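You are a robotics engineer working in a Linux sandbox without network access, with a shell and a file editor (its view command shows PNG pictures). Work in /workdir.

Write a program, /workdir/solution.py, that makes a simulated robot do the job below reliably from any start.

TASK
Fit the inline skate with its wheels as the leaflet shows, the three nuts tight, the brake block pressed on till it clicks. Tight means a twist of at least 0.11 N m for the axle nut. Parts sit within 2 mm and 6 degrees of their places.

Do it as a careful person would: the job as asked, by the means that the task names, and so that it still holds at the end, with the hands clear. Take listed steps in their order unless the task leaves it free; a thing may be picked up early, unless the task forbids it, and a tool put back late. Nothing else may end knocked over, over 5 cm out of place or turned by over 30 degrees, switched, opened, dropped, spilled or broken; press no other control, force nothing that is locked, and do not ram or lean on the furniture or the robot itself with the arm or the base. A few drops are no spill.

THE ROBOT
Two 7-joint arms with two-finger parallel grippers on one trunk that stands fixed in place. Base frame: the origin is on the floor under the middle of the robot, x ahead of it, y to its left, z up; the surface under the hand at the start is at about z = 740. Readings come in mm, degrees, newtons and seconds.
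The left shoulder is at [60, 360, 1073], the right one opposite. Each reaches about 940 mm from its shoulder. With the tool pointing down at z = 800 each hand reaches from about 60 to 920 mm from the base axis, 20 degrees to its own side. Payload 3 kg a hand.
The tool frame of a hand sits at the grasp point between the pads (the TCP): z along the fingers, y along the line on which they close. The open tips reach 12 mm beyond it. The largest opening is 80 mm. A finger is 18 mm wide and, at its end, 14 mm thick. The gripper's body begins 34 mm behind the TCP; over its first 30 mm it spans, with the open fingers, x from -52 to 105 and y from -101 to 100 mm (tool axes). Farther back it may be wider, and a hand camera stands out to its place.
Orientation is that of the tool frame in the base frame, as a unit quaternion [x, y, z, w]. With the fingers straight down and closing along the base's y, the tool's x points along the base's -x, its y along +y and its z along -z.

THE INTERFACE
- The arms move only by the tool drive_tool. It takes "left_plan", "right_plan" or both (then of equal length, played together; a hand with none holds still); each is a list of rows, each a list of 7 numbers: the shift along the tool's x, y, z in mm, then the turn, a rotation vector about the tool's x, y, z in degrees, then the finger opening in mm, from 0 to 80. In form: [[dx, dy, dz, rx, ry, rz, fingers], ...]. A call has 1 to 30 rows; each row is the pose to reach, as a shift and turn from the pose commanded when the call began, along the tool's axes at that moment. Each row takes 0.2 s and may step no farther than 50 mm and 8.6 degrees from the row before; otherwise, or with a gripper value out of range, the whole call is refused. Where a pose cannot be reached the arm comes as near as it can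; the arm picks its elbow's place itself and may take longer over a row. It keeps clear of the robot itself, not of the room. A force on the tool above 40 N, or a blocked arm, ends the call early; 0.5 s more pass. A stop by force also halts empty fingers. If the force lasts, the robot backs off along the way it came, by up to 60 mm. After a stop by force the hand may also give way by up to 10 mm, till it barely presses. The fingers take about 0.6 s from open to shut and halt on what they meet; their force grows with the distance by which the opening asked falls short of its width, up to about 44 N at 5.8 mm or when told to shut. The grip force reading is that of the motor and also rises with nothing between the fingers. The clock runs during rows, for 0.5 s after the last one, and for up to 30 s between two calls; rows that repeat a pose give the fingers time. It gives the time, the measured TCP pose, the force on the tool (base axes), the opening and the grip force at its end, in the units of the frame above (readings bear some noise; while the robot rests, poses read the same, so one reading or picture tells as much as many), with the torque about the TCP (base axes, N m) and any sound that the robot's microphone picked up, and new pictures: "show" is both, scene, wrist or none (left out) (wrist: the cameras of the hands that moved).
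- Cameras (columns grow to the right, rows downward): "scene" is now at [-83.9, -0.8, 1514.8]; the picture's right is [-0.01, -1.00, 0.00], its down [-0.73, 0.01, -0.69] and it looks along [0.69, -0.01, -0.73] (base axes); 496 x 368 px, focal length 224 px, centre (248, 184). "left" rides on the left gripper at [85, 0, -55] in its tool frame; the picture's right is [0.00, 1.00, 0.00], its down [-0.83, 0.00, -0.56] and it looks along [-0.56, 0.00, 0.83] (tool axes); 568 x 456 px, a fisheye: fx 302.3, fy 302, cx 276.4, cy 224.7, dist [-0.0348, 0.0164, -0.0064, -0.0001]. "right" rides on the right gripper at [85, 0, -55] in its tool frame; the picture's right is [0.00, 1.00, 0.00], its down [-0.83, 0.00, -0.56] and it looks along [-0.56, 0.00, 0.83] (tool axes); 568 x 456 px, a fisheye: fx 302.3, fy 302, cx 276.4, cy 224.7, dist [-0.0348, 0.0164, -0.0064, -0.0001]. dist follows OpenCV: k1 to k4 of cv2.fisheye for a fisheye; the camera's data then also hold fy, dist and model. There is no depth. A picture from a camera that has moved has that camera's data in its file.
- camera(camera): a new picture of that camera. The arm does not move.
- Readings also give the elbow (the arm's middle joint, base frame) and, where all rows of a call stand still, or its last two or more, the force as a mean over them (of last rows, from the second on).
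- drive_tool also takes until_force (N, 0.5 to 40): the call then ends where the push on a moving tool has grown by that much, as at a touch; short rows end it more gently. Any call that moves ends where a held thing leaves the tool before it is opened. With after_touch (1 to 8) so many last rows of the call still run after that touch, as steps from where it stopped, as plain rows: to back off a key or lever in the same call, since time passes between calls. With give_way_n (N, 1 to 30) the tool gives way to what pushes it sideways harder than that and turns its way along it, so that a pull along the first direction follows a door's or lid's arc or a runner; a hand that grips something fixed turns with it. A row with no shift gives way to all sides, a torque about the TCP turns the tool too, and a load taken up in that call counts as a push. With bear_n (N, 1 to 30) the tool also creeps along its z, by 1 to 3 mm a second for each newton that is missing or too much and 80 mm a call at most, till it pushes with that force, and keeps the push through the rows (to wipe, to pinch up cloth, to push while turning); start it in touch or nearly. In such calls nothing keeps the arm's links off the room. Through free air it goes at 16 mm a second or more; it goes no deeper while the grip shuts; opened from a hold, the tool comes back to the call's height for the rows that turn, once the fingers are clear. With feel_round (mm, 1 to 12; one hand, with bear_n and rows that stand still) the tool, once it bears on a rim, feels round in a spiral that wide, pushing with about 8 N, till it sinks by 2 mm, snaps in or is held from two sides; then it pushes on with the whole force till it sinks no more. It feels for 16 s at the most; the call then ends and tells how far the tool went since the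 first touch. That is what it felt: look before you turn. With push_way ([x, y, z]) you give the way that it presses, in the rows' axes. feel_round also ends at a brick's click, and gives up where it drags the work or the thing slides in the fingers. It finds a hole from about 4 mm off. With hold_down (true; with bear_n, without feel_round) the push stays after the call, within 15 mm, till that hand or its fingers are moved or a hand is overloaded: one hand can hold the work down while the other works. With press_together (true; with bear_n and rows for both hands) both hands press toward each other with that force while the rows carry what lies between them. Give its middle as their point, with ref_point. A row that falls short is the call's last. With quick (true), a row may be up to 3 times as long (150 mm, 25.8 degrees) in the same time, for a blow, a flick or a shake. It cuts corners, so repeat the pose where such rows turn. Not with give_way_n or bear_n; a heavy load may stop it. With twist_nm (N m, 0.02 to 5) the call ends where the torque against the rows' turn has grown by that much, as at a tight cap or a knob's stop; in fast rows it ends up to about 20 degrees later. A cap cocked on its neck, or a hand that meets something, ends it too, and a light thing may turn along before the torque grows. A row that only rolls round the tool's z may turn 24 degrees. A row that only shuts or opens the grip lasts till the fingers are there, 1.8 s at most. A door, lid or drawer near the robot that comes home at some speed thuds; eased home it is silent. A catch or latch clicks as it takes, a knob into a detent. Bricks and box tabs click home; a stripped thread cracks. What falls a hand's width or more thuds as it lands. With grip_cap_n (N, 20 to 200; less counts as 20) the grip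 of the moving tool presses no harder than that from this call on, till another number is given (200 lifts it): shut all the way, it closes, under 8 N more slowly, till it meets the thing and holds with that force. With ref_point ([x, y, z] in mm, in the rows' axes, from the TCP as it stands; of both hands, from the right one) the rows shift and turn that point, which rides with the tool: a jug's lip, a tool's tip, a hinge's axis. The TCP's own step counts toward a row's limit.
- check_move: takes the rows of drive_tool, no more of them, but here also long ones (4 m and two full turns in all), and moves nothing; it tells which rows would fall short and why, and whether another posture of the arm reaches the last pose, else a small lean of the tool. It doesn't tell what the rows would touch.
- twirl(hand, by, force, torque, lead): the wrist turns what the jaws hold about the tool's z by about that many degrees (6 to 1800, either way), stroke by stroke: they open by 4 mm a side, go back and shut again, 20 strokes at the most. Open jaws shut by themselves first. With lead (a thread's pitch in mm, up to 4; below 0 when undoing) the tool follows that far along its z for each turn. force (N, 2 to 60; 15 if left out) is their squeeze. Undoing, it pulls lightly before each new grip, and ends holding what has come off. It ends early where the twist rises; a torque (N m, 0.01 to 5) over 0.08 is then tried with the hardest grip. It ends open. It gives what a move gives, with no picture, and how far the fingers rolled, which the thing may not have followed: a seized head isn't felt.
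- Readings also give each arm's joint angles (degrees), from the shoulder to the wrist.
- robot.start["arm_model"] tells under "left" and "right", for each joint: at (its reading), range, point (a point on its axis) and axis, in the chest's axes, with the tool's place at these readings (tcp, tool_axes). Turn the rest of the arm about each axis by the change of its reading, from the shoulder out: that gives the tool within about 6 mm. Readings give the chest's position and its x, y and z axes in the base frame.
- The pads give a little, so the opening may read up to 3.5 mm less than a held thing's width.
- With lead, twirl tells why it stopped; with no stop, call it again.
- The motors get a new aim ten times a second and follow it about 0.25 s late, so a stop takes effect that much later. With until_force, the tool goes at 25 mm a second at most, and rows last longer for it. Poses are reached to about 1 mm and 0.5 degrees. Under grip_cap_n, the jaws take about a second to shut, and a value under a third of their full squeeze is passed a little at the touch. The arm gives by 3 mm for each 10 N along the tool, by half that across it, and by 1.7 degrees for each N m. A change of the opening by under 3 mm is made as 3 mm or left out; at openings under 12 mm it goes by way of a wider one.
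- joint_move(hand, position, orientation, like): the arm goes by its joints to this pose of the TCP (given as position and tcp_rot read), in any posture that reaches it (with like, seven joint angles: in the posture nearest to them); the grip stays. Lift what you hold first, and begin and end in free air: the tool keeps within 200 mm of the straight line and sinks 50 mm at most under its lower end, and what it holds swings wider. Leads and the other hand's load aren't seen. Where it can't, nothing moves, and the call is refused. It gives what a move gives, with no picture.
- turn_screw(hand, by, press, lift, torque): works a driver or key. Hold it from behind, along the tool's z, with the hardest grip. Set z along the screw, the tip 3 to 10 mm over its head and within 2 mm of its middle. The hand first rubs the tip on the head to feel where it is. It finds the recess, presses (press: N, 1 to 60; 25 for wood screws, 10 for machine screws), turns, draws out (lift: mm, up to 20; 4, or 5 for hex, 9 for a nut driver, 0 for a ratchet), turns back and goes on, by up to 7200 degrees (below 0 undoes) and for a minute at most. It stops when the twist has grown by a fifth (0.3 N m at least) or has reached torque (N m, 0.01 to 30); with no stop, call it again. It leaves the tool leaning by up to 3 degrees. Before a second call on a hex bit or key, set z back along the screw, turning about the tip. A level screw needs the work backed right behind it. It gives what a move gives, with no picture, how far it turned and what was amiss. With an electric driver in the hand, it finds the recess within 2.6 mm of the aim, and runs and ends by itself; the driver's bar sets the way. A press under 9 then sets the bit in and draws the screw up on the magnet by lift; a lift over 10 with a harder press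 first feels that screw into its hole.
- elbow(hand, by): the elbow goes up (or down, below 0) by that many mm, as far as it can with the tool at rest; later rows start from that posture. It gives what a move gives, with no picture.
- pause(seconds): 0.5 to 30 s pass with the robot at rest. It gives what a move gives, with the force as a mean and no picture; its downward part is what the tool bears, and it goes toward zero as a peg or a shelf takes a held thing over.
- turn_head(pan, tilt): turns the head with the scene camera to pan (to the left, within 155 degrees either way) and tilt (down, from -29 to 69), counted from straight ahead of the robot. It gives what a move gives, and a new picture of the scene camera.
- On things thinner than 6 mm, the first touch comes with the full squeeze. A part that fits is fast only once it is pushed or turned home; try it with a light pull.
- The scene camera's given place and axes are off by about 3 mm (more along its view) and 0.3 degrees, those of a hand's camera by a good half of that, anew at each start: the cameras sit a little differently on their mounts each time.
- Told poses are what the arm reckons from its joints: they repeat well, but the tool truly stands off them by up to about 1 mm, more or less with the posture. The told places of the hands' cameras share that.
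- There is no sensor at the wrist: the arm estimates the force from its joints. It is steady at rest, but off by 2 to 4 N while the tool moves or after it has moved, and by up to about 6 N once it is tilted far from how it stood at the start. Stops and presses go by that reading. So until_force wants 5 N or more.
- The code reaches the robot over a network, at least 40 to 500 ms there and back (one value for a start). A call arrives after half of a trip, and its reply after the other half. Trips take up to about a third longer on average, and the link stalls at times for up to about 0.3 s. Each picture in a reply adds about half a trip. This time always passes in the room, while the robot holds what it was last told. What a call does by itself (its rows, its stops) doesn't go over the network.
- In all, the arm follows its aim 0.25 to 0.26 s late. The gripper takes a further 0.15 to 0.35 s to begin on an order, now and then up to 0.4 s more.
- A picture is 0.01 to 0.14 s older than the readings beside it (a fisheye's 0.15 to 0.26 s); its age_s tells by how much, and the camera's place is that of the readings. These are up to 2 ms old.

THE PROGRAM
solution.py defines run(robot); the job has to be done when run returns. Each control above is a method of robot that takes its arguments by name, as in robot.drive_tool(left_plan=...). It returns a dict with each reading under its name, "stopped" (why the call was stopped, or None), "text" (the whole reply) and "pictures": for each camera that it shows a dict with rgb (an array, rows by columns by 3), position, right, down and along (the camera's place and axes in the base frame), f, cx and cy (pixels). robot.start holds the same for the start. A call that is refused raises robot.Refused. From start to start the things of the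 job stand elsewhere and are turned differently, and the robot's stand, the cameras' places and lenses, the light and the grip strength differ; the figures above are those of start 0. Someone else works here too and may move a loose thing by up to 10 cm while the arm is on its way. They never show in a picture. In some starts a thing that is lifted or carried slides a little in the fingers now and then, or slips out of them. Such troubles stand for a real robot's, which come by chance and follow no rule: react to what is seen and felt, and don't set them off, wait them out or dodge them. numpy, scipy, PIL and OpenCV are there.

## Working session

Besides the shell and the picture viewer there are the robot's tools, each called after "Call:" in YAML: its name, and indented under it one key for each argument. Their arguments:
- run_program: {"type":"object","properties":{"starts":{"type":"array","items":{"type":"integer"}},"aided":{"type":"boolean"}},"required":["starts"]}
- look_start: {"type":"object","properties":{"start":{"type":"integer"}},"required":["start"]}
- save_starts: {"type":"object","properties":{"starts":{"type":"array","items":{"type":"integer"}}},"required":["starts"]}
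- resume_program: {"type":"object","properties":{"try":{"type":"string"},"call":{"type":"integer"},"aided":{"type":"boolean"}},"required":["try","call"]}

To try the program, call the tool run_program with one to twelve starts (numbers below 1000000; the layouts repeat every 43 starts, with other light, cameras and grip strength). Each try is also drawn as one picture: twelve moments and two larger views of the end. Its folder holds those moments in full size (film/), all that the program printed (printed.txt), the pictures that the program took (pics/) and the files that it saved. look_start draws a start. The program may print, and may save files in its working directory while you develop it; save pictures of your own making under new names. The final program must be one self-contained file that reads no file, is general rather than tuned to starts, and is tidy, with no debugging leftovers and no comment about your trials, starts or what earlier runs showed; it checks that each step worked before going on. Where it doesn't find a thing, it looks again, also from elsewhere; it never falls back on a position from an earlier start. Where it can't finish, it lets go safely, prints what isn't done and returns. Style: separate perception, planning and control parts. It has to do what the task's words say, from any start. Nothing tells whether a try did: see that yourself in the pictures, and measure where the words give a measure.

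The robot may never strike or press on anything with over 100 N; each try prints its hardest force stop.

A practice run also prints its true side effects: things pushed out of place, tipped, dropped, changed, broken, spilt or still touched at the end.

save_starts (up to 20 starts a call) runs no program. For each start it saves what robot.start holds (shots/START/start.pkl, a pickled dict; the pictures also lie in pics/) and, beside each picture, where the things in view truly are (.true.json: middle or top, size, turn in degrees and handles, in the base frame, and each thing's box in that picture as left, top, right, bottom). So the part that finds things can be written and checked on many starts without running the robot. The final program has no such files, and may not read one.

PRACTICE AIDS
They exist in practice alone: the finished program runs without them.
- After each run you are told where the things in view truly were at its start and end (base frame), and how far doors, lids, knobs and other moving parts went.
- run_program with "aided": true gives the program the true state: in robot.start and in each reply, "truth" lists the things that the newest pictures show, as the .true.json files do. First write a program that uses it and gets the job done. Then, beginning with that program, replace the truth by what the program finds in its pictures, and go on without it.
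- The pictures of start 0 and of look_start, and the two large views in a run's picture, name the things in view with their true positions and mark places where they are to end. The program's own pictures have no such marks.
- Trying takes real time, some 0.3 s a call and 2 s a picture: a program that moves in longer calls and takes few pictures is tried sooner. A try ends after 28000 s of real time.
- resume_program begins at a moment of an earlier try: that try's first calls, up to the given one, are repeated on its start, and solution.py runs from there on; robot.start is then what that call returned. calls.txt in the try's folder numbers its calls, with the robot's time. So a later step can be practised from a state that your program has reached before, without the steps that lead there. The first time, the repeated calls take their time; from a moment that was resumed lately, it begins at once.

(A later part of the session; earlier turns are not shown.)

Call:
run_program:
  starts: [44,47]
  aided: true

```text
start 44: the program ran to its end; ended at 219 s after 136 calls; force stops 0; side effects: none; picture: runs/022_start44/film.png
truly, at the start (base frame, mm): wheel bearing middle [495.0, 225.0, 763.0], turned -90.0 degrees; wheel bearing middle [555.0, 225.0, 763.0], turned -90.0 degrees; bearing spacer middle [615.0, 225.0, 765.0], turned -90.0 degrees; skate wheel middle [459.0, -184.0, 764.0], turned 155.0 degrees; axle washer middle [675.0, 225.0, 765.0], turned -90.0 degrees; wheel bearing middle [495.0, 290.0, 763.0], turned -90.0 degrees; wheel bearing middle [555.0, 290.0, 763.0], turned -90.0 degrees; bearing spacer middle [615.0, 290.0, 765.0], turned -90.0 degrees; skate wheel middle [588.0, -302.0, 764.0], turned 110.0 degrees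; axle washer middle [675.0, 290.0, 765.0], turned -90.0 degrees; wheel bearing middle [495.0, 355.0, 763.0], turned -90.0 degrees; wheel bearing middle [555.0, 355.0, 763.0], turned -90.0 degrees; bearing spacer middle [615.0, 355.0, 765.0], turned -90.0 degrees; skate wheel middle [548.0, -389.0, 764.0], turned 10.0 degrees; axle washer middle [675.0, 355.0, 765.0], turned -90.0 degrees; frame plate middle [495.0, 10.0, 764.0], turned -90.0 degrees
truly, at the end (base frame, mm): wheel bearing middle [589.0, 79.0, 797.0], turned -91.0 degrees; wheel bearing middle [555.0, 226.0, 763.0], turned -90.0 degrees; bearing spacer middle [615.0, 226.0, 765.0], turned -90.0 degrees; skate wheel middle [459.0, -183.0, 764.0], turned 155.0 degrees; axle washer middle [675.0, 226.0, 765.0], turned -90.0 degrees; wheel bearing middle [586.0, -81.0, 798.0], turned -90.0 degrees; wheel bearing middle [555.0, 291.0, 763.0], turned -90.0 degrees; bearing spacer middle [615.0, 291.0, 765.0], turned -90.0 degrees; skate wheel middle [588.0, -301.0, 764.0], turned 110.0 degrees; axle washer middle [675.0, 291.0, 765.0], turned -90.0 degrees; wheel bearing middle [588.0, 0.0, 800.0], turned -90.0 degrees; wheel bearing middle [555.0, 356.0, 763.0], turned -90.0 degrees; bearing spacer middle [615.0, 356.0, 765.0], turned -90.0 degrees; skate wheel middle [548.0, -388.0, 764.0], turned 10.0 degrees; axle washer middle [675.0, 356.0, 765.0], turned -90.0 degrees; frame plate middle [495.0, 11.0, 764.0], turned -90.0 degrees
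Stopped, as the development stop was reached.
Not done: spacer on the middle axle, spacer on the toe axle, spacer on the heel axle, wheel on the middle axle, wheel on the toe axle, wheel on the heel axle, upper bearing on the middle axle, upper bearing on the toe axle, upper bearing on the heel axle, plate on the middle axle, washer on the middle axle, washer on the toe axle, washer on the heel axle, nut on the middle axle, nut on the toe axle, nut on the heel axle, brake block on the brake stud.
calls 136 robot time 219.2 real min 5.5

start 47: the program ran to its end; ended at 60 s after 28 calls; force stops 0; side effects: none; picture: runs/022_start47/film.png
truly, at the start (base frame, mm): wheel bearing middle [495.0, 175.0, 763.0], turned -90.0 degrees; wheel bearing middle [555.0, 175.0, 763.0], turned -90.0 degrees; bearing spacer middle [615.0, 175.0, 765.0], turned -90.0 degrees; skate wheel middle [441.0, -298.0, 760.0], turned -16.0 degrees; axle washer middle [675.0, 175.0, 765.0], turned -90.0 degrees; wheel bearing middle [495.0, 240.0, 763.0], turned -90.0 degrees; wheel bearing middle [555.0, 240.0, 763.0], turned -90.0 degrees; bearing spacer middle [615.0, 240.0, 765.0], turned -90.0 degrees; skate wheel middle [750.0, -275.0, 764.0], turned 36.0 degrees; axle washer middle [675.0, 240.0, 765.0], turned -90.0 degrees; wheel bearing middle [495.0, 305.0, 763.0], turned -90.0 degrees; wheel bearing middle [555.0, 305.0, 763.0], turned -90.0 degrees; bearing spacer middle [615.0, 305.0, 765.0], turned -90.0 degrees; skate wheel middle [717.0, -393.0, 764.0], turned 65.0 degrees; axle washer middle [675.0, 305.0, 765.0], turned -90.0 degrees; frame plate middle [495.0, -40.0, 764.0], turned -90.0 degrees
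truly, at the end (base frame, mm): wheel bearing middle [495.0, 175.0, 763.0], turned -90.0 degrees; wheel bearing middle [555.0, 175.0, 763.0], turned -90.0 degrees; bearing spacer middle [615.0, 175.0, 765.0], turned -90.0 degrees; skate wheel middle [441.0, -298.0, 760.0], turned -16.0 degrees; axle washer middle [675.0, 175.0, 765.0], turned -90.0 degrees; wheel bearing middle [495.0, 240.0, 763.0], turned -90.0 degrees; wheel bearing middle [555.0, 240.0, 763.0], turned -90.0 degrees; bearing spacer middle [615.0, 240.0, 765.0], turned -90.0 degrees; skate wheel middle [750.0, -275.0, 764.0], turned 36.0 degrees; axle washer middle [675.0, 240.0, 765.0], turned -90.0 degrees; wheel bearing middle [495.0, 305.0, 763.0], turned -90.0 degrees; wheel bearing middle [555.0, 305.0, 763.0], turned -90.0 degrees; bearing spacer middle [615.0, 305.0, 765.0], turned -90.0 degrees; skate wheel middle [717.0, -393.0, 764.0], turned 65.0 degrees; axle washer middle [675.0, 305.0, 765.0], turned -90.0 degrees; frame plate middle [495.0, -40.0, 764.0], turned -90.0 degrees
Stopped, as the board is not where it was seen.
Not done: lower bearing on the middle axle, lower bearing on the toe axle, lower bearing on the heel axle, spacer on the middle axle, spacer on the toe axle, spacer on the heel axle, wheel on the middle axle, wheel on the toe axle, wheel on the heel axle, upper bearing on the middle axle, upper bearing on the toe axle, upper bearing on the heel axle, plate on the middle axle, washer on the middle axle, washer on the toe axle, washer on the heel axle, nut on the middle axle, nut on the toe axle, nut on the heel axle, brake block on the brake stud.
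calls 28 robot time 60.1 real min 0.8
```

```bash
cd /workdir && cut -c1-210 runs/022_start44/log.txt
```

```text
[1 2s]     drive r 9  [ 429.3 -479.9  999.5] h-0 t0.2 w 79.9 F [-2. -2. -1.]  
[2 4s]     drive l 5  [560.2 219.4 950.4] h0 t25.1 w 79.9 F [-2. -2.  0.]  
[3 4s] find_kit (array([493.01,   7.76, 752.  ]), 0.0) 
[4 7s]     drive l 7  [478.2 157.  784.6] h0 t0.2 w 20.2 F [-2. -2.  2.]  
[5 10s]     drive l 16 {'until_force': 5.0} [478.  156.9 764.3] h0 t0.2 w 20.2 F [ 1. -2.  2.] stopped in row 12 (left hand): TOUCH; the commanded pose now lies on the row's line, as far along as the tool  
[6 11s]     drive l 2  [478.2 157.5 794.2] h0 t0.2 w 20.2 F [ 0. -2.  0.]  
[6 11s] feel_board 752.30 
[7 14s]     drive l 9  [537.7 267.7 824.6] h-55 t0.3 w 79.7 F [-1. -2.  1.]  
[9 16s]     drive l 9  [547.6 287.4 825. ] h0 t0.1 w 79.7 F [-1. -2.  1.]  
[11 19s]     drive l 9  [537.1 307.8 824.3] h55 t0.2 w 79.7 F [-1. -2.  1.]  
[13 22s]     drive l 9  [514.4 311.1 824.1] h110 t0.2 w 79.7 F [-1. -2.  2.]  
[14 22s] calibrate ('mount', array([ 0.23,  0.64, -2.44]), array([-0.08, -0.03, -0.01]), 'pattern', array([492.57,   9.85, 752.28]), -0.34) (1.3s cpu)
[15 27s]     drive l 16  [429.7 479.7 999.9] h0 t0.2 w 79.7 F [ 0. -1.  2.]  
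[16 30s]     drive r 8  [ 531.7 -250.2  920.3] h-0 t19.7 w 79.9 F [-1. -2.  1.]  
[18 32s]     drive r 5  [ 620.7 -336.3  920.4] h-0 t19.8 w 79.9 F [-1. -3. -1.]  
[20 34s]     drive r 6  [ 721.1 -247.   902.4] h-1 t0.2 w 79.9 F [-1. -2. -1.]  
[22 36s]     drive r 5  [ 720.5 -356.8  903.1] h-0 t0.0 w 79.9 F [-1. -2. -1.]  
[23 36s] recognise wheel views 2 [  56.9 -399.9   11.8] tilt 0.0 sup 0.87 n 57 err skate wheel [-0.9 -1.4  0.1] tilt 0 
[23 36s] recognise wheel views 2 [  96.4 -312.9   11.7] tilt 0.0 sup 0.79 n 59 err skate wheel [-0.8 -1.6 -0. ] tilt 0 
[23 36s] recognise wheel views 2 [ -32.9 -195.5   11. ] tilt 0.0 sup 0.83 n 56 err skate wheel [-0.5 -1.5 -0.7] tilt 0 
[23 36s] detect wheel wanted 3: [([56.9, -399.9, 11.8], 0), ([-32.9, -195.5, 11.0], 0), ([96.4, -312.9, 11.7], 0)] (1.1s cpu)
[23 36s] recognise nut views 3 [ 346.9 -342.8   -5.8] tilt 179.3 sup 0.58 n 90 err skate wheel [249.5 -33.  -17.5] tilt 0 
[23 36s] recognise nut views 3 [ 141.6 -245.5    6.2] tilt 0.0 sup 0.83 n 76 err skate wheel [44.7 65.5 -5.5] tilt 0 
[23 36s] recognise nut views 3 [ 245.5 -313.2    6.1] tilt 0.0 sup 0.81 n 81 err skate wheel [148.2  -2.8  -5.6] tilt 0 
[23 36s] detect nut wanted 3: [([141.6, -245.5, 6.2], 0), ([245.5, -313.2, 6.1], 0), ([346.9, -342.8, -5.8], 179)] (1.8s cpu)
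[23 36s] recognise brake block views 3 [ 179.2 -304.4    9.6] tilt 0.0 sup 0.71 n 97 err skate wheel [82.   6.4 -2.1] tilt 0 
[23 36s] detect brake block wanted 1: [([179.2, -304.4, 9.6], 0)] (1.2s cpu)
[24 43s]     drive r 11  [538.2 -34.5 821.7] h-0 t0.2 w 79.9 F [-2. -1.  0.]  
[26 45s]     drive r 4  [493.3  10.  802.5] h-0 t0.2 w 79.9 F [-1. -2. -0.]  
[27 45s] recognise plate views 2 [ 2.4 -1.  11. ] tilt 0.0 sup 0.81 n 144 err frame plate [ 0.  -1.1 -0.7] tilt 0 (1.2s cpu)
[28 48s]     drive r 2  [493.7   9.8 808.7] h-0 t0.2 w 79.9 F [-1. -2.  0.]  
[29 51s]     drive r 10  [ 476.2 -300.3  784.6] h-0 t0.2 w 19.6 F [-2. -1.  2.]  
[30 54s]     drive r 16 {'until_force': 5.0} [ 476.5 -300.   764.7] h-1 t0.1 w 19.6 F [-1. -3.  2.] stopped in row 12 (right hand): TOUCH; the commanded pose now lies on the row's line, as far along as the tool
[31 56s]     drive r 2  [ 476.2 -300.1  794.5] h-1 t0.1 w 19.6 F [-1. -3.  1.]  
[31 56s] feel_board 752.70 
[32 58s]     drive r 9  [507.9 -11.5 828.6] h-56 t0.1 w 79.7 F [ 0. -2.  1.]  
[34 60s]     drive r 2  [507.9 -12.  848.1] h-56 t0.1 w 79.7 F [-2. -2. -1.]  
[35 62s]     drive r 10  [521.2   8.4 824.5] h-0 t0.1 w 79.7 F [-0.  0. -0.]  
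[37 65s]     drive r 9  [508.5  29.7 828.9] h55 t0.1 w 79.7 F [-2. -3.  1.]  
[39 66s]     drive r 2  [508.8  29.5 848.5] h54 t0.2 w 79.7 F [-2. -3.  0.]  
[40 69s]     drive r 10  [487.7  32.1 824.5] h110 t0.1 w 79.7 F [-0. -2.  1.]  
[41 69s] calibrate ('mount', array([-0.2 ,  0.59, -0.92]), array([-0.11, -0.18,  0.02]), 'pattern', array([495.35,   9.74, 764.69]), -0.09) 
[41 69s] ===== lower bearing middle axle real 1 min
[42 75s]     drive r 16  [ 430.1 -479.7 1000.2] h-0 t0.4 w 79.7 F [-2. -1. -0.]  
[43 77s]     drive l 7  [539.8 399.4 822.2] h-0 t0.2 w 35.8 F [ 1. -1.  1.]  
[45 78s]     drive l 4  [495.  354.9 803.7] h-0 t0.2 w 35.8 F [ 0. -1.  2.]  
[46 78s] recognise bearing views 2 [ -0.2 344.3  11.4] tilt 0.0 sup 0.80 n 105 err wheel bearing [-0.6 -0.8  0.7] tilt 0 
[47 81s]     drive l 3  [495.  353.6 787.2] h-0 t0.2 w 35.8 F [ 0. -2.  1.]  
[48 82s]     drive l 2  [495.1 353.6 787.4] h-0 t0.2 w 35.8 F [ 0. -2.  1.]  
[49 83s]     drive l 3  [494.6 354.5 787.5] h-0 t0.2 w 35.8 F [ 1. -2.  2.]  
[50 85s]     drive l 3  [494.6 354.5 787.4] h-0 t0.2 w 35.8 F [ 0. -1.  1.]  
[51 86s]     drive l 3  [494.3 354.2 787.5] h-0 t0.3 w 35.8 F [ 0. -1.  2.]  
[52 88s]     drive l 4 {'until_force': 5.0} [494.  354.1 773.5] h-0 t0.3 w 35.8 F [ 0. -1.  1.]  
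[53 89s]     drive l 2  [494.  354.1 773.6] h-0 t0.3 w 20.9 F [ 0. -1.  1.]  
[54 91s]     drive l 5  [494.2 353.9 813.5] h-0 t0.4 w 20.9 F [ 0. -1.  1.]  
[55 91s]   locate reach 2.5 [  0.3 344.   51.3] tilt 0.5 sup 0.72 n 59 err wheel bearing [-0.1 -1.1 -0.4] tilt 0 moved [ 0.4 -0.1  0. ]
[55 91s] check_load views 1 load [-0.74 -0.06  9.87] tilt 0.5 yaw 0.0 w 20.9 err wheel bearing [-0.1 -1.1 -0.4] tilt 0 
[55 91s] pick bearing left ok=True h-0 t0 open 36 exact True rel 0 cost 0.1 
[56 94s]     drive l 10  [615.8  37.7 879.6] h-0 t0.2 w 20.9 F [-2. -0.  1.]  
[58 95s]     drive l 4  [615.8 -38.7 880.3] h-0 t0.3 w 20.9 F [-0. -0.  0.]  
[59 95s] measure_post middle axle views 2 reach 4 sup 0.69 tip [102.8  -9.6  81.6] 
[60 97s]     drive l 3  [597.4   0.3 851.7] h-0 t0.2 w 20.9 F [ 0. -2.  2.]  
[61 98s]     drive l 3  [594.7  -0.6 851.4] h-0 t0.2 w 20.9 F [-1. -2.  0.]  
[62 100s]     drive l 3  [594.8   0.6 851.6] h-0 t0.4 w 20.9 F [-0. -1.  1.]  
[63 101s]     drive l 3  [595.   -0.4 851.3] h-0 t0.3 w 20.9 F [-0. -2.  1.]  
[64 102s]     drive l 3  [594.3  -0.4 851.2] h-0 t0.5 w 20.9 F [ 0. -0.  1.]  
[65 105s]     drive l 14 {'until_force': 5.0} [594.7  -0.5 823.9] h-0 t0.5 w 20.9 F [ 0. -1. -1.] stopped in row 10 (left hand): TOUCH; the commanded pose now lies on the row's line, as far along as the tool  
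[66 107s]     drive l 8 {'bear_n': 28, 'give_way_n': 3.0} [594.8  -0.8 805.5] h-0 t0.2 w 20.9 F [-1.  1. 17.]  
[67 110s]     drive l 8 {'bear_n': 28, 'give_way_n': 3.0} [595.   -1.  803.3] h-0 t0.5 w 20.9 F [-1. -0. 28.]  
[67 110s] try_on lower bearing ok=True height -40.4 (seat -39.7) 
[68 112s]     drive l 2  [594.9  -0.8 803.3] h-0 t0.5 w 26.8 F [ 1. -1.  2.]  
[69 113s]     drive l 3  [592.2   1.6 801.2] h-0 t0.4 w 26.8 F [ 3. -2.  4.]  
[70 114s]     drive l 2  [594.    0.1 810.6] h-0 t0.7 w 21.1 F [-1. -1. -3.]  
[71 115s]     drive l 2  [594.1  -0.2 810.9] h-0 t0.6 w 21.1 F [-1. -1. -3.]  
[72 117s]     drive l 5 {'until_force': 5.0} [594.2  -0.1 807.5] h-0 t0.6 w 21.1 F [ 0. -0. -1.] stopped in row 5 (left hand): TOUCH; the commanded pose now lies on the row's line, as far along as the tool g 
[72 117s] feel_top lower bearing proud -2.2 
[73 119s]     drive l 8 {'bear_n': 30.0, 'give_way_n': 3.0} [595.2  -0.7 804.1] h-0 t0.3 w 21.1 F [-3.  1. 30.]  
[74 120s]     drive l 2  [595.2  -0.7 804.1] h-0 t0.4 w 21.1 F [ 3. -2. 21.]  
[74 120s] ===== lower bearing toe axle real 3 min
[75 123s]     drive l 3  [591.8   1.4 851.2] h-0 t0.6 w 21.1 F [-1. -1. -3.]  
[76 126s]     drive l 11  [538.9 334.7 822.7] h-0 t0.3 w 36.2 F [-1.  0.  0.]  
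[78 127s]     drive l 4  [493.4 289.7 803.9] h-0 t0.3 w 36.2 F [-1. -2.  0.]  
[79 127s] recognise bearing views 2 [ -0.1 280.3  11.3] tilt 0.0 sup 0.80 n 104 err wheel bearing [-0.9 -0.8  0.6] tilt 0 
[80 130s]     drive l 3  [493.5 290.4 787.1] h-0 t0.3 w 36.2 F [-1. -2.  0.]  
[81 131s]     drive l 2  [493.6 290.3 787.2] h-0 t0.3 w 36.2 F [-1. -2.  1.]  
[82 132s]     drive l 3  [494.3 290.1 787.3] h-0 t0.3 w 36.2 F [-2. -1.  2.]  
[83 134s]     drive l 4 {'until_force': 5.0} [494.3 290.1 773.5] h-0 t0.3 w 36.2 F [-1. -1.  1.]  
[84 135s]     drive l 2  [494.3 290.  773.5] h-1 t0.3 w 20.9 F [-1. -1.  1.]  
[85 137s]     drive l 5  [493.3 289.9 813. ] h-0 t0.1 w 20.9 F [-1. -0. -1.]  
[86 137s]   locate reach 2.5 [ -0.3 280.   50.8] tilt 0.4 sup 0.75 n 59 err wheel bearing [-0.1 -0.2  0.1] tilt 0 moved [ 0.8 -0.1  0. ]
[86 137s] check_load views 1 load [-0.63 -0.07  9.9 ] tilt 0.4 yaw 0.5 w 20.9 err wheel bearing [-0.1 -0.2  0.1] tilt 0 
[86 137s] pick bearing left ok=True h-0 t0 open 36 exact True rel 0 cost 0.1 
[87 140s]     drive l 11  [613.2 -43.1 879.1] h-0 t0.3 w 20.9 F [0. 0. 0.]  
[89 142s]     drive l 4  [ 613.2 -119.1  879.5] h-0 t0.3 w 20.9 F [ 0. -2.  1.]  
[90 142s] measure_post toe axle views 2 reach 4 sup 0.53 tip [ 98.8 -89.5  85. ] 
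[91 144s]     drive l 3  [590.6 -80.2 854.5] h-0 t0.3 w 20.9 F [-0. -2.  0.]  
[92 147s]     drive l 14 {'until_force': 5.0} [590.6 -80.8 828.8] h-0 t0.3 w 20.9 F [ 0. -2.  2.] stopped in row 10 (left hand): TOUCH; the commanded pose now lies on the row's line, as far along as the tool  
[93 149s]     drive l 8 {'bear_n': 28, 'give_way_n': 3.0} [590.9 -80.9 814.9] h-0 t0.8 w 20.9 F [-3. -1. 19.]  
[94 151s]     drive l 8 {'bear_n': 28, 'give_way_n': 3.0} [590.9 -80.7 806.9] h-0 t1.0 w 20.9 F [-3.  0. 27.]  
[94 151s] try_on lower bearing ok=True height -40.3 (seat -39.7) 
[95 154s]     drive l 2  [590.7 -80.2 806.9] h-0 t0.8 w 26.8 F [-1. -1.  1.]  
[96 155s]     drive l 3  [588.9 -79.2 805. ] h-0 t0.6 w 26.8 F [ 1. -1.  5.]  
[97 157s]     drive l 2  [589.6 -79.7 815.1] h-0 t0.4 w 20.9 F [-0. -0. -3.]  
[98 158s]     drive l 2  [589.5 -79.7 815. ] h-0 t0.4 w 20.9 F [ 0. -0. -3.]  
[99 160s]     drive l 5 {'until_force': 5.0} [589.1 -79.9 810.6] h-0 t0.4 w 20.9 F [-0. -1.  0.] stopped in row 5 (left hand): TOUCH; the commanded pose now lies on the row's line, as far along as the tool g 
[99 160s] feel_top lower bearing proud -2.5 
[100 162s]     drive l 8 {'bear_n': 30.0, 'give_way_n': 3.0} [590.3 -80.2 806.1] h-0 t0.7 w 21.1 F [-2.  1. 30.]  
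[101 163s]     drive l 2  [590.3 -80.2 806.1] h-0 t0.6 w 21.1 F [ 1. -2. 22.]  
[101 163s] ===== lower bearing heel axle real 4 min
[102 166s]     drive l 3  [587.1 -79.3 852.7] h-0 t0.3 w 21.1 F [-1. -2. -3.]  
[103 169s]     drive l 11  [538.9 270.6 823.5] h-0 t0.3 w 36.0 F [-1. -2.  2.]  
[105 171s]     drive l 4  [493.8 225.4 804.2] h-0 t0.4 w 36.0 F [-0. -1.  2.]  
[106 171s] recognise bearing views 2 [  0.2 215.6  11.3] tilt 0.0 sup 0.80 n 104 err wheel bearing [-1.  -0.6  0.6] tilt 0 
[107 174s]     drive l 3  [494.1 226.2 787.9] h-0 t0.4 w 36.0 F [-1. -1.  1.]  
[108 175s]     drive l 2  [494.1 226.2 788. ] h-0 t0.4 w 36.0 F [-1. -1.  1.]  
[109 176s]     drive l 3  [494.  225.3 787.9] h-0 t0.4 w 36.0 F [-0. -1.  2.]  
[110 177s]     drive l 4 {'until_force': 5.0} [493.8 225.4 774. ] h-0 t0.4 w 36.0 F [ 0. -1.  2.]  
[111 179s]     drive l 2  [493.8 225.4 774. ] h-0 t0.4 w 20.9 F [ 0. -1.  2.]  
[112 181s]     drive l 5  [494.2 225.6 814. ] h-0 t0.4 w 20.9 F [-2. -3.  1.]  
[113 181s]   locate reach 2.5 [  1.2 215.7  51.3] tilt 0.1 sup 0.78 n 60 err wheel bearing [ 0.1 -0.4  0.6] tilt 0 moved [ 0.6 -0.1  0. ]
[113 181s] check_load views 1 load [-0.84 -0.08 10.39] tilt 0.1 yaw -0.0 w 20.9 err wheel bearing [ 0.1 -0.4  0.6] tilt 0 
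[113 181s] pick bearing left ok=True h-0 t0 open 36 exact True rel 0 cost 0.1 
[114 183s]     drive l 6  [614.3 117.3 879.3] h-0 t0.4 w 20.9 F [-1. -2.  2.]  
[116 185s]     drive l 4  [613.4  41.4 878.4] h-0 t0.4 w 20.9 F [-0. -1.  2.]  
[117 185s] measure_post heel axle views 2 reach 4 sup 0.36 tip [98.4 69.6 80.4] 
[118 186s]     drive l 4  [643.8  79.7 883.7] h-0 t0.3 w 20.9 F [-0. -2.  2.]  
[119 186s] measure_post heel axle views 3 reach 8 sup 0.47 tip [95.5 67.9 83.7] 
[120 188s]     drive l 3  [587.7  77.6 852.7] h-0 t0.3 w 20.9 F [-1. -2.  2.]  
[121 190s]     drive l 3  [587.9  77.7 852.5] h-0 t0.3 w 20.9 F [-1. -1.  2.]  
[122 191s]     drive l 3  [587.5  77.1 852.6] h-0 t0.3 w 20.9 F [-0. -0.  1.]  
[123 194s]     drive l 14 {'until_force': 5.0} [588.   76.8 829. ] h-0 t0.3 w 20.9 F [-0. -2.  1.] stopped in row 9 (left hand): TOUCH; the commanded pose now lies on the row's line, as far along as the tool g 
[124 196s]     drive l 8 {'bear_n': 28, 'give_way_n': 3.0} [588.1  77.  818.6] h-0 t0.6 w 20.9 F [-0. -2. 21.]  
[125 198s]     drive l 8 {'bear_n': 28, 'give_way_n': 3.0} [587.7  76.5 809.3] h-0 t0.6 w 20.9 F [-4. -1. 24.]  
[126 201s]     drive l 8 {'bear_n': 28, 'give_way_n': 3.0} [587.5  76.7 806.3] h-0 t0.7 w 20.9 F [-4.  0. 29.]  
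[126 201s] try_on lower bearing ok=True height -40.1 (seat -39.7) 
[127 203s]     drive l 2  [588.2  76.8 806.5] h-0 t0.7 w 26.8 F [-1. -0.  1.]  
[128 204s]     drive l 3  [585.8  78.5 804.3] h-0 t0.8 w 27.4 F [ 0. -4.  4.]  
[129 206s]     drive l 2  [588.   78.2 814.7] h-0 t0.3 w 12.2 F [-1. -2. -0.]  
[130 207s]     drive l 2  [588.   78.2 814.7] h-0 t0.3 w 12.2 F [-1. -2.  0.]  
[131 208s]     drive l 5 {'until_force': 5.0} [587.9  78.3 813.3] h-0 t0.3 w 12.2 F [-2. -1.  1.] stopped in row 3 (left hand): TOUCH; the commanded pose now lies on the row's line, as far along as the tool g 
[131 208s] feel_top lower bearing proud 1.5 
[132 211s]     drive l 8 {'bear_n': 30.0, 'give_way_n': 3.0} [588.3  78.1 812.5] h-0 t0.5 w 12.2 F [-4.  0. 31.]  
[133 213s]     drive l 8 {'bear_n': 30.0, 'give_way_n': 3.0} [588.3  78.1 812.5] h-0 t0.5 w 12.2 F [-0. -0. 28.]  
[134 214s]     drive l 2  [588.3  78.1 812.6] h-0 t0.5 w 12.2 F [ 2. -2. 22.]  
[134 214s] ===== spacer middle axle real 5 min
[134 214s] PRINT Stopped, as the development stop was reached.
[135 216s]     drive l 3  [585.5  79.  862. ] h-0 t0.5 w 12.2 F [-1. -1.  0.]  
[136 219s]     drive l 14  [428.9 480.5 999.4] h0 t0.2 w 79.9 F [-1. -2.  0.]  
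[136 219s] PRINT Not done: spacer on the middle axle, spacer on the toe axle, spacer on the heel axle, wheel on the middle axle, wheel on the toe axle, wheel on the heel axle, upper bearing on the middle axle, 
```

```bash
cd /workdir && cut -c1-210 runs/022_start47/log.txt
```

```text
[1 3s]     drive r 9  [ 429.4 -480.4 1000. ] h0 t0.1 w 79.9 F [ 0. -1.  1.]  
[2 5s]     drive l 5  [559.6 219.4 949.9] h0 t25.0 w 79.9 F [-0. -0.  2.]  
[3 5s] find_kit (array([493.75, -38.89, 752.  ]), 0.0) 
[4 8s]     drive l 7  [478.7 110.5 784.6] h0 t0.1 w 19.7 F [-2. -1.  1.]  
[5 12s]     drive l 16 {'until_force': 5.0} [479.2 110.7 764.4] h0 t0.1 w 19.7 F [-1. -0.  2.] stopped in row 13 (left hand): TOUCH; the commanded pose now lies on the row's line, as far along as the tool  
[6 13s]     drive l 2  [478.3 110.8 794.5] h0 t0.1 w 19.7 F [-1. -1.  1.]  
[6 13s] feel_board 752.40 
[7 16s]     drive l 9  [538.3 220.4 824.5] h-55 t0.0 w 79.7 F [-3. -2.  1.]  
[9 20s]     drive l 9  [548.5 241.1 824.3] h0 t0.0 w 79.7 F [-3. -1.  1.]  
[11 23s]     drive l 9  [538.1 261.  824.6] h55 t0.3 w 79.7 F [-1. -2.  3.]  
[13 26s]     drive l 9  [515.9 264.4 824.4] h110 t0.0 w 79.7 F [-1. -1.  1.]  
[14 26s] calibrate ('mount', array([ 0.51, -0.95, -2.23]), array([-0.07, -0.05,  0.  ]), 'pattern', array([495.28, -39.75, 752.39]), 0.01) (1.3s cpu)
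[15 33s]     drive l 16  [430.2 480.  999.3] h0 t0.2 w 79.7 F [-1. -2.  1.]  
[16 35s]     drive r 7  [ 534.7 -299.3  920.2] h0 t20.1 w 79.9 F [-1. -0.  0.]  
[18 38s]     drive r 5  [ 625.6 -384.8  920.7] h0 t20.1 w 79.9 F [ 1.  1. -0.]  
[20 41s]     drive r 6  [ 725.1 -294.1  902.3] h0 t0.3 w 79.9 F [ 1. -1.  1.]  
[22 43s]     drive r 5  [ 725.  -404.5  902.6] h0 t0.1 w 79.9 F [0. 0. 1.]  
[23 43s] recognise wheel views 3 [ 219.4 -354.4   13.7] tilt 0.0 sup 0.80 n 98 err skate wheel [-2.3 -1.1  2. ] tilt 0 
[23 43s] recognise wheel views 3 [ 252.1 -236.5   13.2] tilt 0.0 sup 0.79 n 77 err skate wheel [-2.6 -1.2  1.6] tilt 0 
[23 43s] recognise wheel views 2 [ -56.3 -259.8    9.4] tilt 28.2 sup 0.81 n 45 err skate wheel [-2.  -1.5  1.8] tilt 29 (1.3s cpu)
[23 43s] detect wheel wanted 3: [([-56.3, -259.8, 9.4], 28), ([219.4, -354.4, 13.7], 0), ([252.1, -236.5, 13.2], 0)] (2.6s cpu)
[23 43s] recognise nut views 2 [  83.2 -397.6    9.7] tilt 0.0 sup 0.71 n 50 err skate wheel [-138.5  -44.4   -1.9] tilt 0 
[23 43s] recognise nut views 2 [  81.3 -283.4    9. ] tilt 0.0 sup 0.72 n 49 err skate wheel [135.6 -25.1   1.4] tilt 29 
[23 43s] recognise nut views 2 [  46.7 -216.3   10. ] tilt 0.0 sup 0.73 n 49 err skate wheel [101.   41.9   2.4] tilt 29 
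[23 43s] detect nut wanted 3: [([46.7, -216.3, 10.0], 0), ([81.3, -283.4, 9.0], 0), ([83.2, -397.6, 9.7], 0)] (1.2s cpu)
[23 43s] recognise brake block views 2 [  91.1 -336.5   13.8] tilt 0.0 sup 0.67 n 51 err skate wheel [-130.6   16.8    2.2] tilt 0 
[23 43s] detect brake block wanted 1: [([91.1, -336.5, 13.8], 0)] 
[24 52s]     drive r 11  [539.8 -84.3 821.9] h0 t0.1 w 79.9 F [ 1. -1.  2.]  
[26 55s]     drive r 4  [494.8 -39.5 802.9] h0 t0.1 w 79.9 F [-0.  0.  1.]  
[27 55s] recognise plate views 2 [-2.5 -1.3 13.4] tilt 0.0 sup 0.74 n 144 err frame plate [-2.2 -1.   1.8] tilt 0 (1.1s cpu)
[27 55s] PRINT Stopped, as the board is not where it was seen.
[28 60s]     drive r 13  [ 429.7 -480.3 1000. ] h0 t0.1 w 79.9 F [-0.  0.  1.]  
[28 60s] PRINT Not done: lower bearing on the middle axle, lower bearing on the toe axle, lower bearing on the heel axle, spacer on the middle axle, spacer on the toe axle, spacer on the heel axle, wheel on the
```

```bash
cd /workdir && grep -h -i -E "bear|crept|creep|command" runs/0{05,06,07,08,09,10,11,12,13}_start0/printed.txt | cut -c1-420 | sort | uniq | head -30; sed -n 1,200p dev/base.py | grep -n -i -A12 "def press\|def push\|def prod\|def put" | head -80
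```

```text
    ["stopped in row 3 (left hand): the force on the tool changed by as much as was asked; the commanded pose now lies on the row's line, as far along as the tool got"] ['stopped', 'text', 't', 'stopped in row 3 (left hand)', 'truth', 'pictures']
    ['the left tool went since the first touch: [-0.2, 1.2, -3.2]', 'stopped in row 3 (left hand): it sank and bears again, or is held from two sides; the commanded pose is now the measured one'] ['stopped', 'text', 't', 'the left tool went since the first touch', 'stopped in row 3 (left hand)', 'truth', 'pictures']
    ['the left tool went since the first touch: [-1.2, 1.0, -3.2]', 'stopped in row 3 (left hand): it sank and bears again, or is held from two sides; the commanded pose is now the measured one'] ['stopped', 'text', 't', 'the left tool went since the first touch', 'stopped in row 3 (left hand)', 'truth', 'pictures']
    ['the left tool went since the first touch: [-1.7, 0.8, -0.1]', 'stopped in row 3 (left hand): it sank and bears again, or is held from two sides; the commanded pose is now the measured one'] ['stopped', 'text', 't', 'the left tool went since the first touch', 'stopped in row 3 (left hand)', 'truth', 'pictures']
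    ['the left tool went since the first touch: [0.3, 0.2, -1.7]', 'stopped in row 3 (left hand): it sank and bears again, or is held from two sides; the commanded pose is now the measured one'] ['stopped', 'text', 't', 'the left tool went since the first touch', 'stopped in row 3 (left hand)', 'truth', 'pictures']
    ['the left tool went since the first touch: [0.8, 0.5, -3.2]', 'stopped in row 3 (left hand): it sank and bears again, or is held from two sides; the commanded pose is now the measured one'] ['stopped', 'text', 't', 'the left tool went since the first touch', 'stopped in row 3 (left hand)', 'truth', 'pictures']
    ['the left tool went since the first touch: [2.2, 0.9, -3.2]', 'stopped in row 3 (left hand): it sank and bears again, or is held from two sides; the commanded pose is now the measured one'] ['stopped', 'text', 't', 'the left tool went since the first touch', 'stopped in row 3 (left hand)', 'truth', 'pictures']
bear 113.1 [595.6  -0.4 811.5] [ 0.   -0.34  0.  ] F [-0.3  1.6 11.8] T [-0.08  0.09  0.06] 11.8 43.7 None
bear 141.8 [595.2 -80.6 810.1] [ 0.   -0.11  0.  ] F [-2.   3.5 12.2] T [-0.03  0.07 -0.06] 11.8 43.9 None
bear 167.0 [595.4  79.5 812. ] [ 0.   -0.34  0.  ] F [-0.8  2.4 12.9] T [-0.2  -0.08  0.08] 11.8 44.4 None
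bear 194.1 [595.3   0.4 807.8] [0.11 0.   0.11] F [-2.5 -0.6  7.5] T [-0.1   0.17  0.09] 58.5 43.6 None
bear 196.1 [595.6   0.6 807.7] [ 0.11 -0.23  0.  ] F [-6.5 -3.3 19.3] T [-0.21  0.17  0.04] 58.5 43.8 None
bear 198.1 [596.2   0.8 807.5] [ 0.23 -0.34  0.  ] F [-7.3 -3.6 26.2] T [-0.18  0.22 -0.02] 58.5 43.9 None
bear 20.4 [596.   -0.7 814.5] [-0.11 -0.34  0.  ] F [-5.3  3.9 24.1] T [ 0.03 -0.07  0.1 ] 20.7 44.4 None
bear 23.1 [595.8  -0.8 803.3] [-0.11 -0.34  0.  ] F [-4.2  5.2 23.6] T [-0.05 -0.02  0.11] 20.7 43.8 None
bear 231.0 [596.2  80.4 807.7] [0.23 0.   0.  ] F [-6.5 -3.6 13.6] T [-0.13  0.04  0.09] 58.5 43.9 None
bear 25.7 [596.3  -1.  800.5] [ 0.   -0.34  0.  ] F [-5.5  6.2 28.3] T [-0.03  0.03  0.11] 20.7 43.8 None
bear 256.8 [596.3 -80.  808.1] [0. 0. 0.] F [-6.1 -2.9 13.1] T [0.05 0.14 0.02] 57.7 44.0 None
bear 285.3 [596.5  -0.3 825.9] [ 0.   -0.23  0.  ] F [-5.2  6.8 28.4] T [-0.11  0.23  0.12] 20.7 44.2 None
bear 288.0 [596.6  -0.4 825.9] [ 0.   -0.23  0.  ] F [-4.9  6.7 27.9] T [-0.1   0.24  0.11] 20.7 44.4 None
bear 297.2 [596.9  -0.5 826.3] [ 0.11 -0.23  0.  ] F [-9.3  6.7 29.1] T [0.   0.07 0.1 ] 11.8 0.1 None
bear 299.2 [597.   -0.6 826.3] [ 0.11 -0.23  0.  ] F [-9.2  6.6 29. ] T [-0.01  0.07  0.09] 11.8 0.1 None
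bear 316.7 [596.9 -80.6 826. ] [-0.34  0.11  0.  ] F [-3.8  5.3 28. ] T [-0.1   0.33  0.13] 20.7 43.7 None
bear 319.3 [596.9 -80.7 825.9] [-0.34  0.    0.  ] F [-3.6  4.9 27.9] T [-0.09  0.33  0.13] 20.7 44.2 None
bear 351.9 [596.5  79.5 826.2] [ 0.   -0.11  0.  ] F [-8.6  6.8 28.5] T [-0.11  0.24  0.  ] 20.7 43.9 None
bear 354.6 [596.6  79.5 826.2] [ 0.   -0.11  0.  ] F [-8.3  4.8 28.1] T [-0.13  0.23  0.  ] 20.7 44.1 None
bear 52.3 [595.8 -80.9 811.8] [-0.23 -0.11  0.  ] F [-4.4  3.4 22.4] T [0.07 0.05 0.11] 20.7 44.1 None
bear 54.9 [595.9 -80.9 803.2] [-0.23 -0.23  0.  ] F [-6.3  6.  27. ] T [0.04 0.07 0.  ] 20.7 44.2 None
bear 57.5 [596.  -81.  803.2] [-0.23 -0.23  0.  ] F [-7.6  7.  29.2] T [0.04 0.05 0.  ] 20.7 44.5 None
bear 82.6 [596.   79.1 802.8] [ 0.11 -0.23  0.  ] F [-5.4  1.5 21.8] T [-0.03  0.    0.01] 20.7 43.4 None
```

View /workdir/runs/022_start44/film.png

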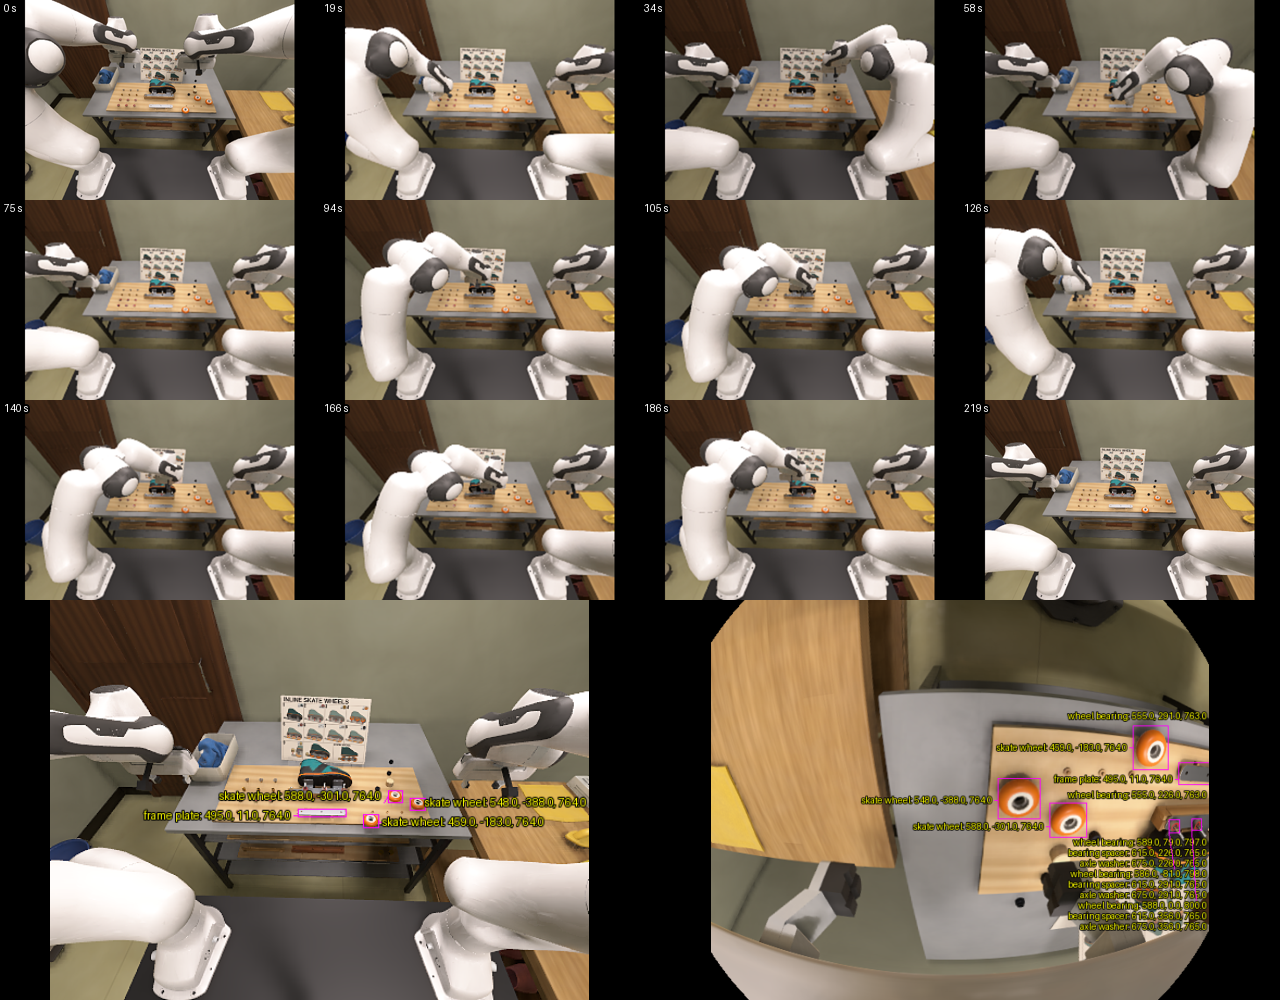

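```bash
cd /workdir && f=$(grep -l "^bear 25.7" runs/*/printed.txt | head -1); echo $f; grep -A8 "^bear 20.4" $f | cut -c1-200; grep -A8 "^bear 288.0" $f | cut -c1-200; grep -n -B3 -A14 "bear_n" $(dirname $f)/solution.py | sed -n 20,90p
```

```text
runs/012_start0/printed.txt
bear 20.4 [596.   -0.7 814.5] [-0.11 -0.34  0.  ] F [-5.3  3.9 24.1] T [ 0.03 -0.07  0.1 ] 20.7 44.4 None
    [] ['stopped', 'text', 't', 'truth', 'pictures']
bear 23.1 [595.8  -0.8 803.3] [-0.11 -0.34  0.  ] F [-4.2  5.2 23.6] T [-0.05 -0.02  0.11] 20.7 43.8 None
    [] ['stopped', 'text', 't', 'truth', 'pictures']
bear 25.7 [596.3  -1.  800.5] [ 0.   -0.34  0.  ] F [-5.5  6.2 28.3] T [-0.03  0.03  0.11] 20.7 43.8 None
    [] ['stopped', 'text', 't', 'truth', 'pictures']
open 28.2 [595.9  -0.8 800.6] [ 0.   -0.23  0.  ] F [1.1 0.2 0.6] T [-0.09 -0.06  0.11] 31.8 0.0 None
pregrip 36.7 [495.  290.1 773.2] [ 0.23  0.11 -0.11] F [1.  0.9 1.2] T [-0.18  0.09  0.03] 35.9 0.1 None
grip 38.1 [495.  290.1 773.3] [ 0.23  0.11 -0.11] F [1.1 1.1 1.2] T [-0.2   0.09  0.03] 20.7 44.0 None
73-        L.go([595, y, 860]); fine(L, [595, y, 849]); L.snap(f'hold{k}')
74-        L.go(L.cp - [0, 0, 28], step=5, until_force=6); L.log('touch')
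75-        for i in range(3):
76:            L.go(hold=9, bear_n=28); L.log('bear', 1)
77-        L.snap(f'in{k}')
78-        L.go(g=32, hold=1); L.log('open')
79-        L.go([595, y, 860]); L.snap(f'after{k}')
80-    for k, y in enumerate((0, -80, 80)):
81-        pick(L, [615, 225 + 65 * k, 773.3], 13)
82-        L.go([595, y, 860]); fine(L, [595, y, 850]); L.snap(f'shold{k}')
83-        L.go(L.cp - [0, 0, 42], step=5, until_force=6); L.log('touch')
84:        L.go(hold=9, bear_n=12); L.log('bear', 1)
85-        L.snap(f'sin{k}')
86-        L.go(g=24, hold=1); L.log('open')
87-        L.go([595, y, 860]); L.snap(f'safter{k}')
88-    L.go([520, 300, 950])
89-    k, y, w = 0, 0, (725, -290)
90-    pick(R, [*w, 769], 60)
91-    R.go([595, y, 865]); fine(R, [595, y, 855]); R.snap(f'whold{k}')
92-    R.go(R.cp - [0, 0, 50], step=5, until_force=6); R.log('touch')
93-    R.snap(f'wtouch{k}')
94-    for f in (10, 20, 28):
95:        R.go(hold=6, bear_n=f); R.log('bear', 1)
96-    R.snap(f'win{k}')
97-    R.go(g=66, hold=1); R.log('open')
98-    R.go([595, y, 870]); R.snap(f'wafter{k}')
```

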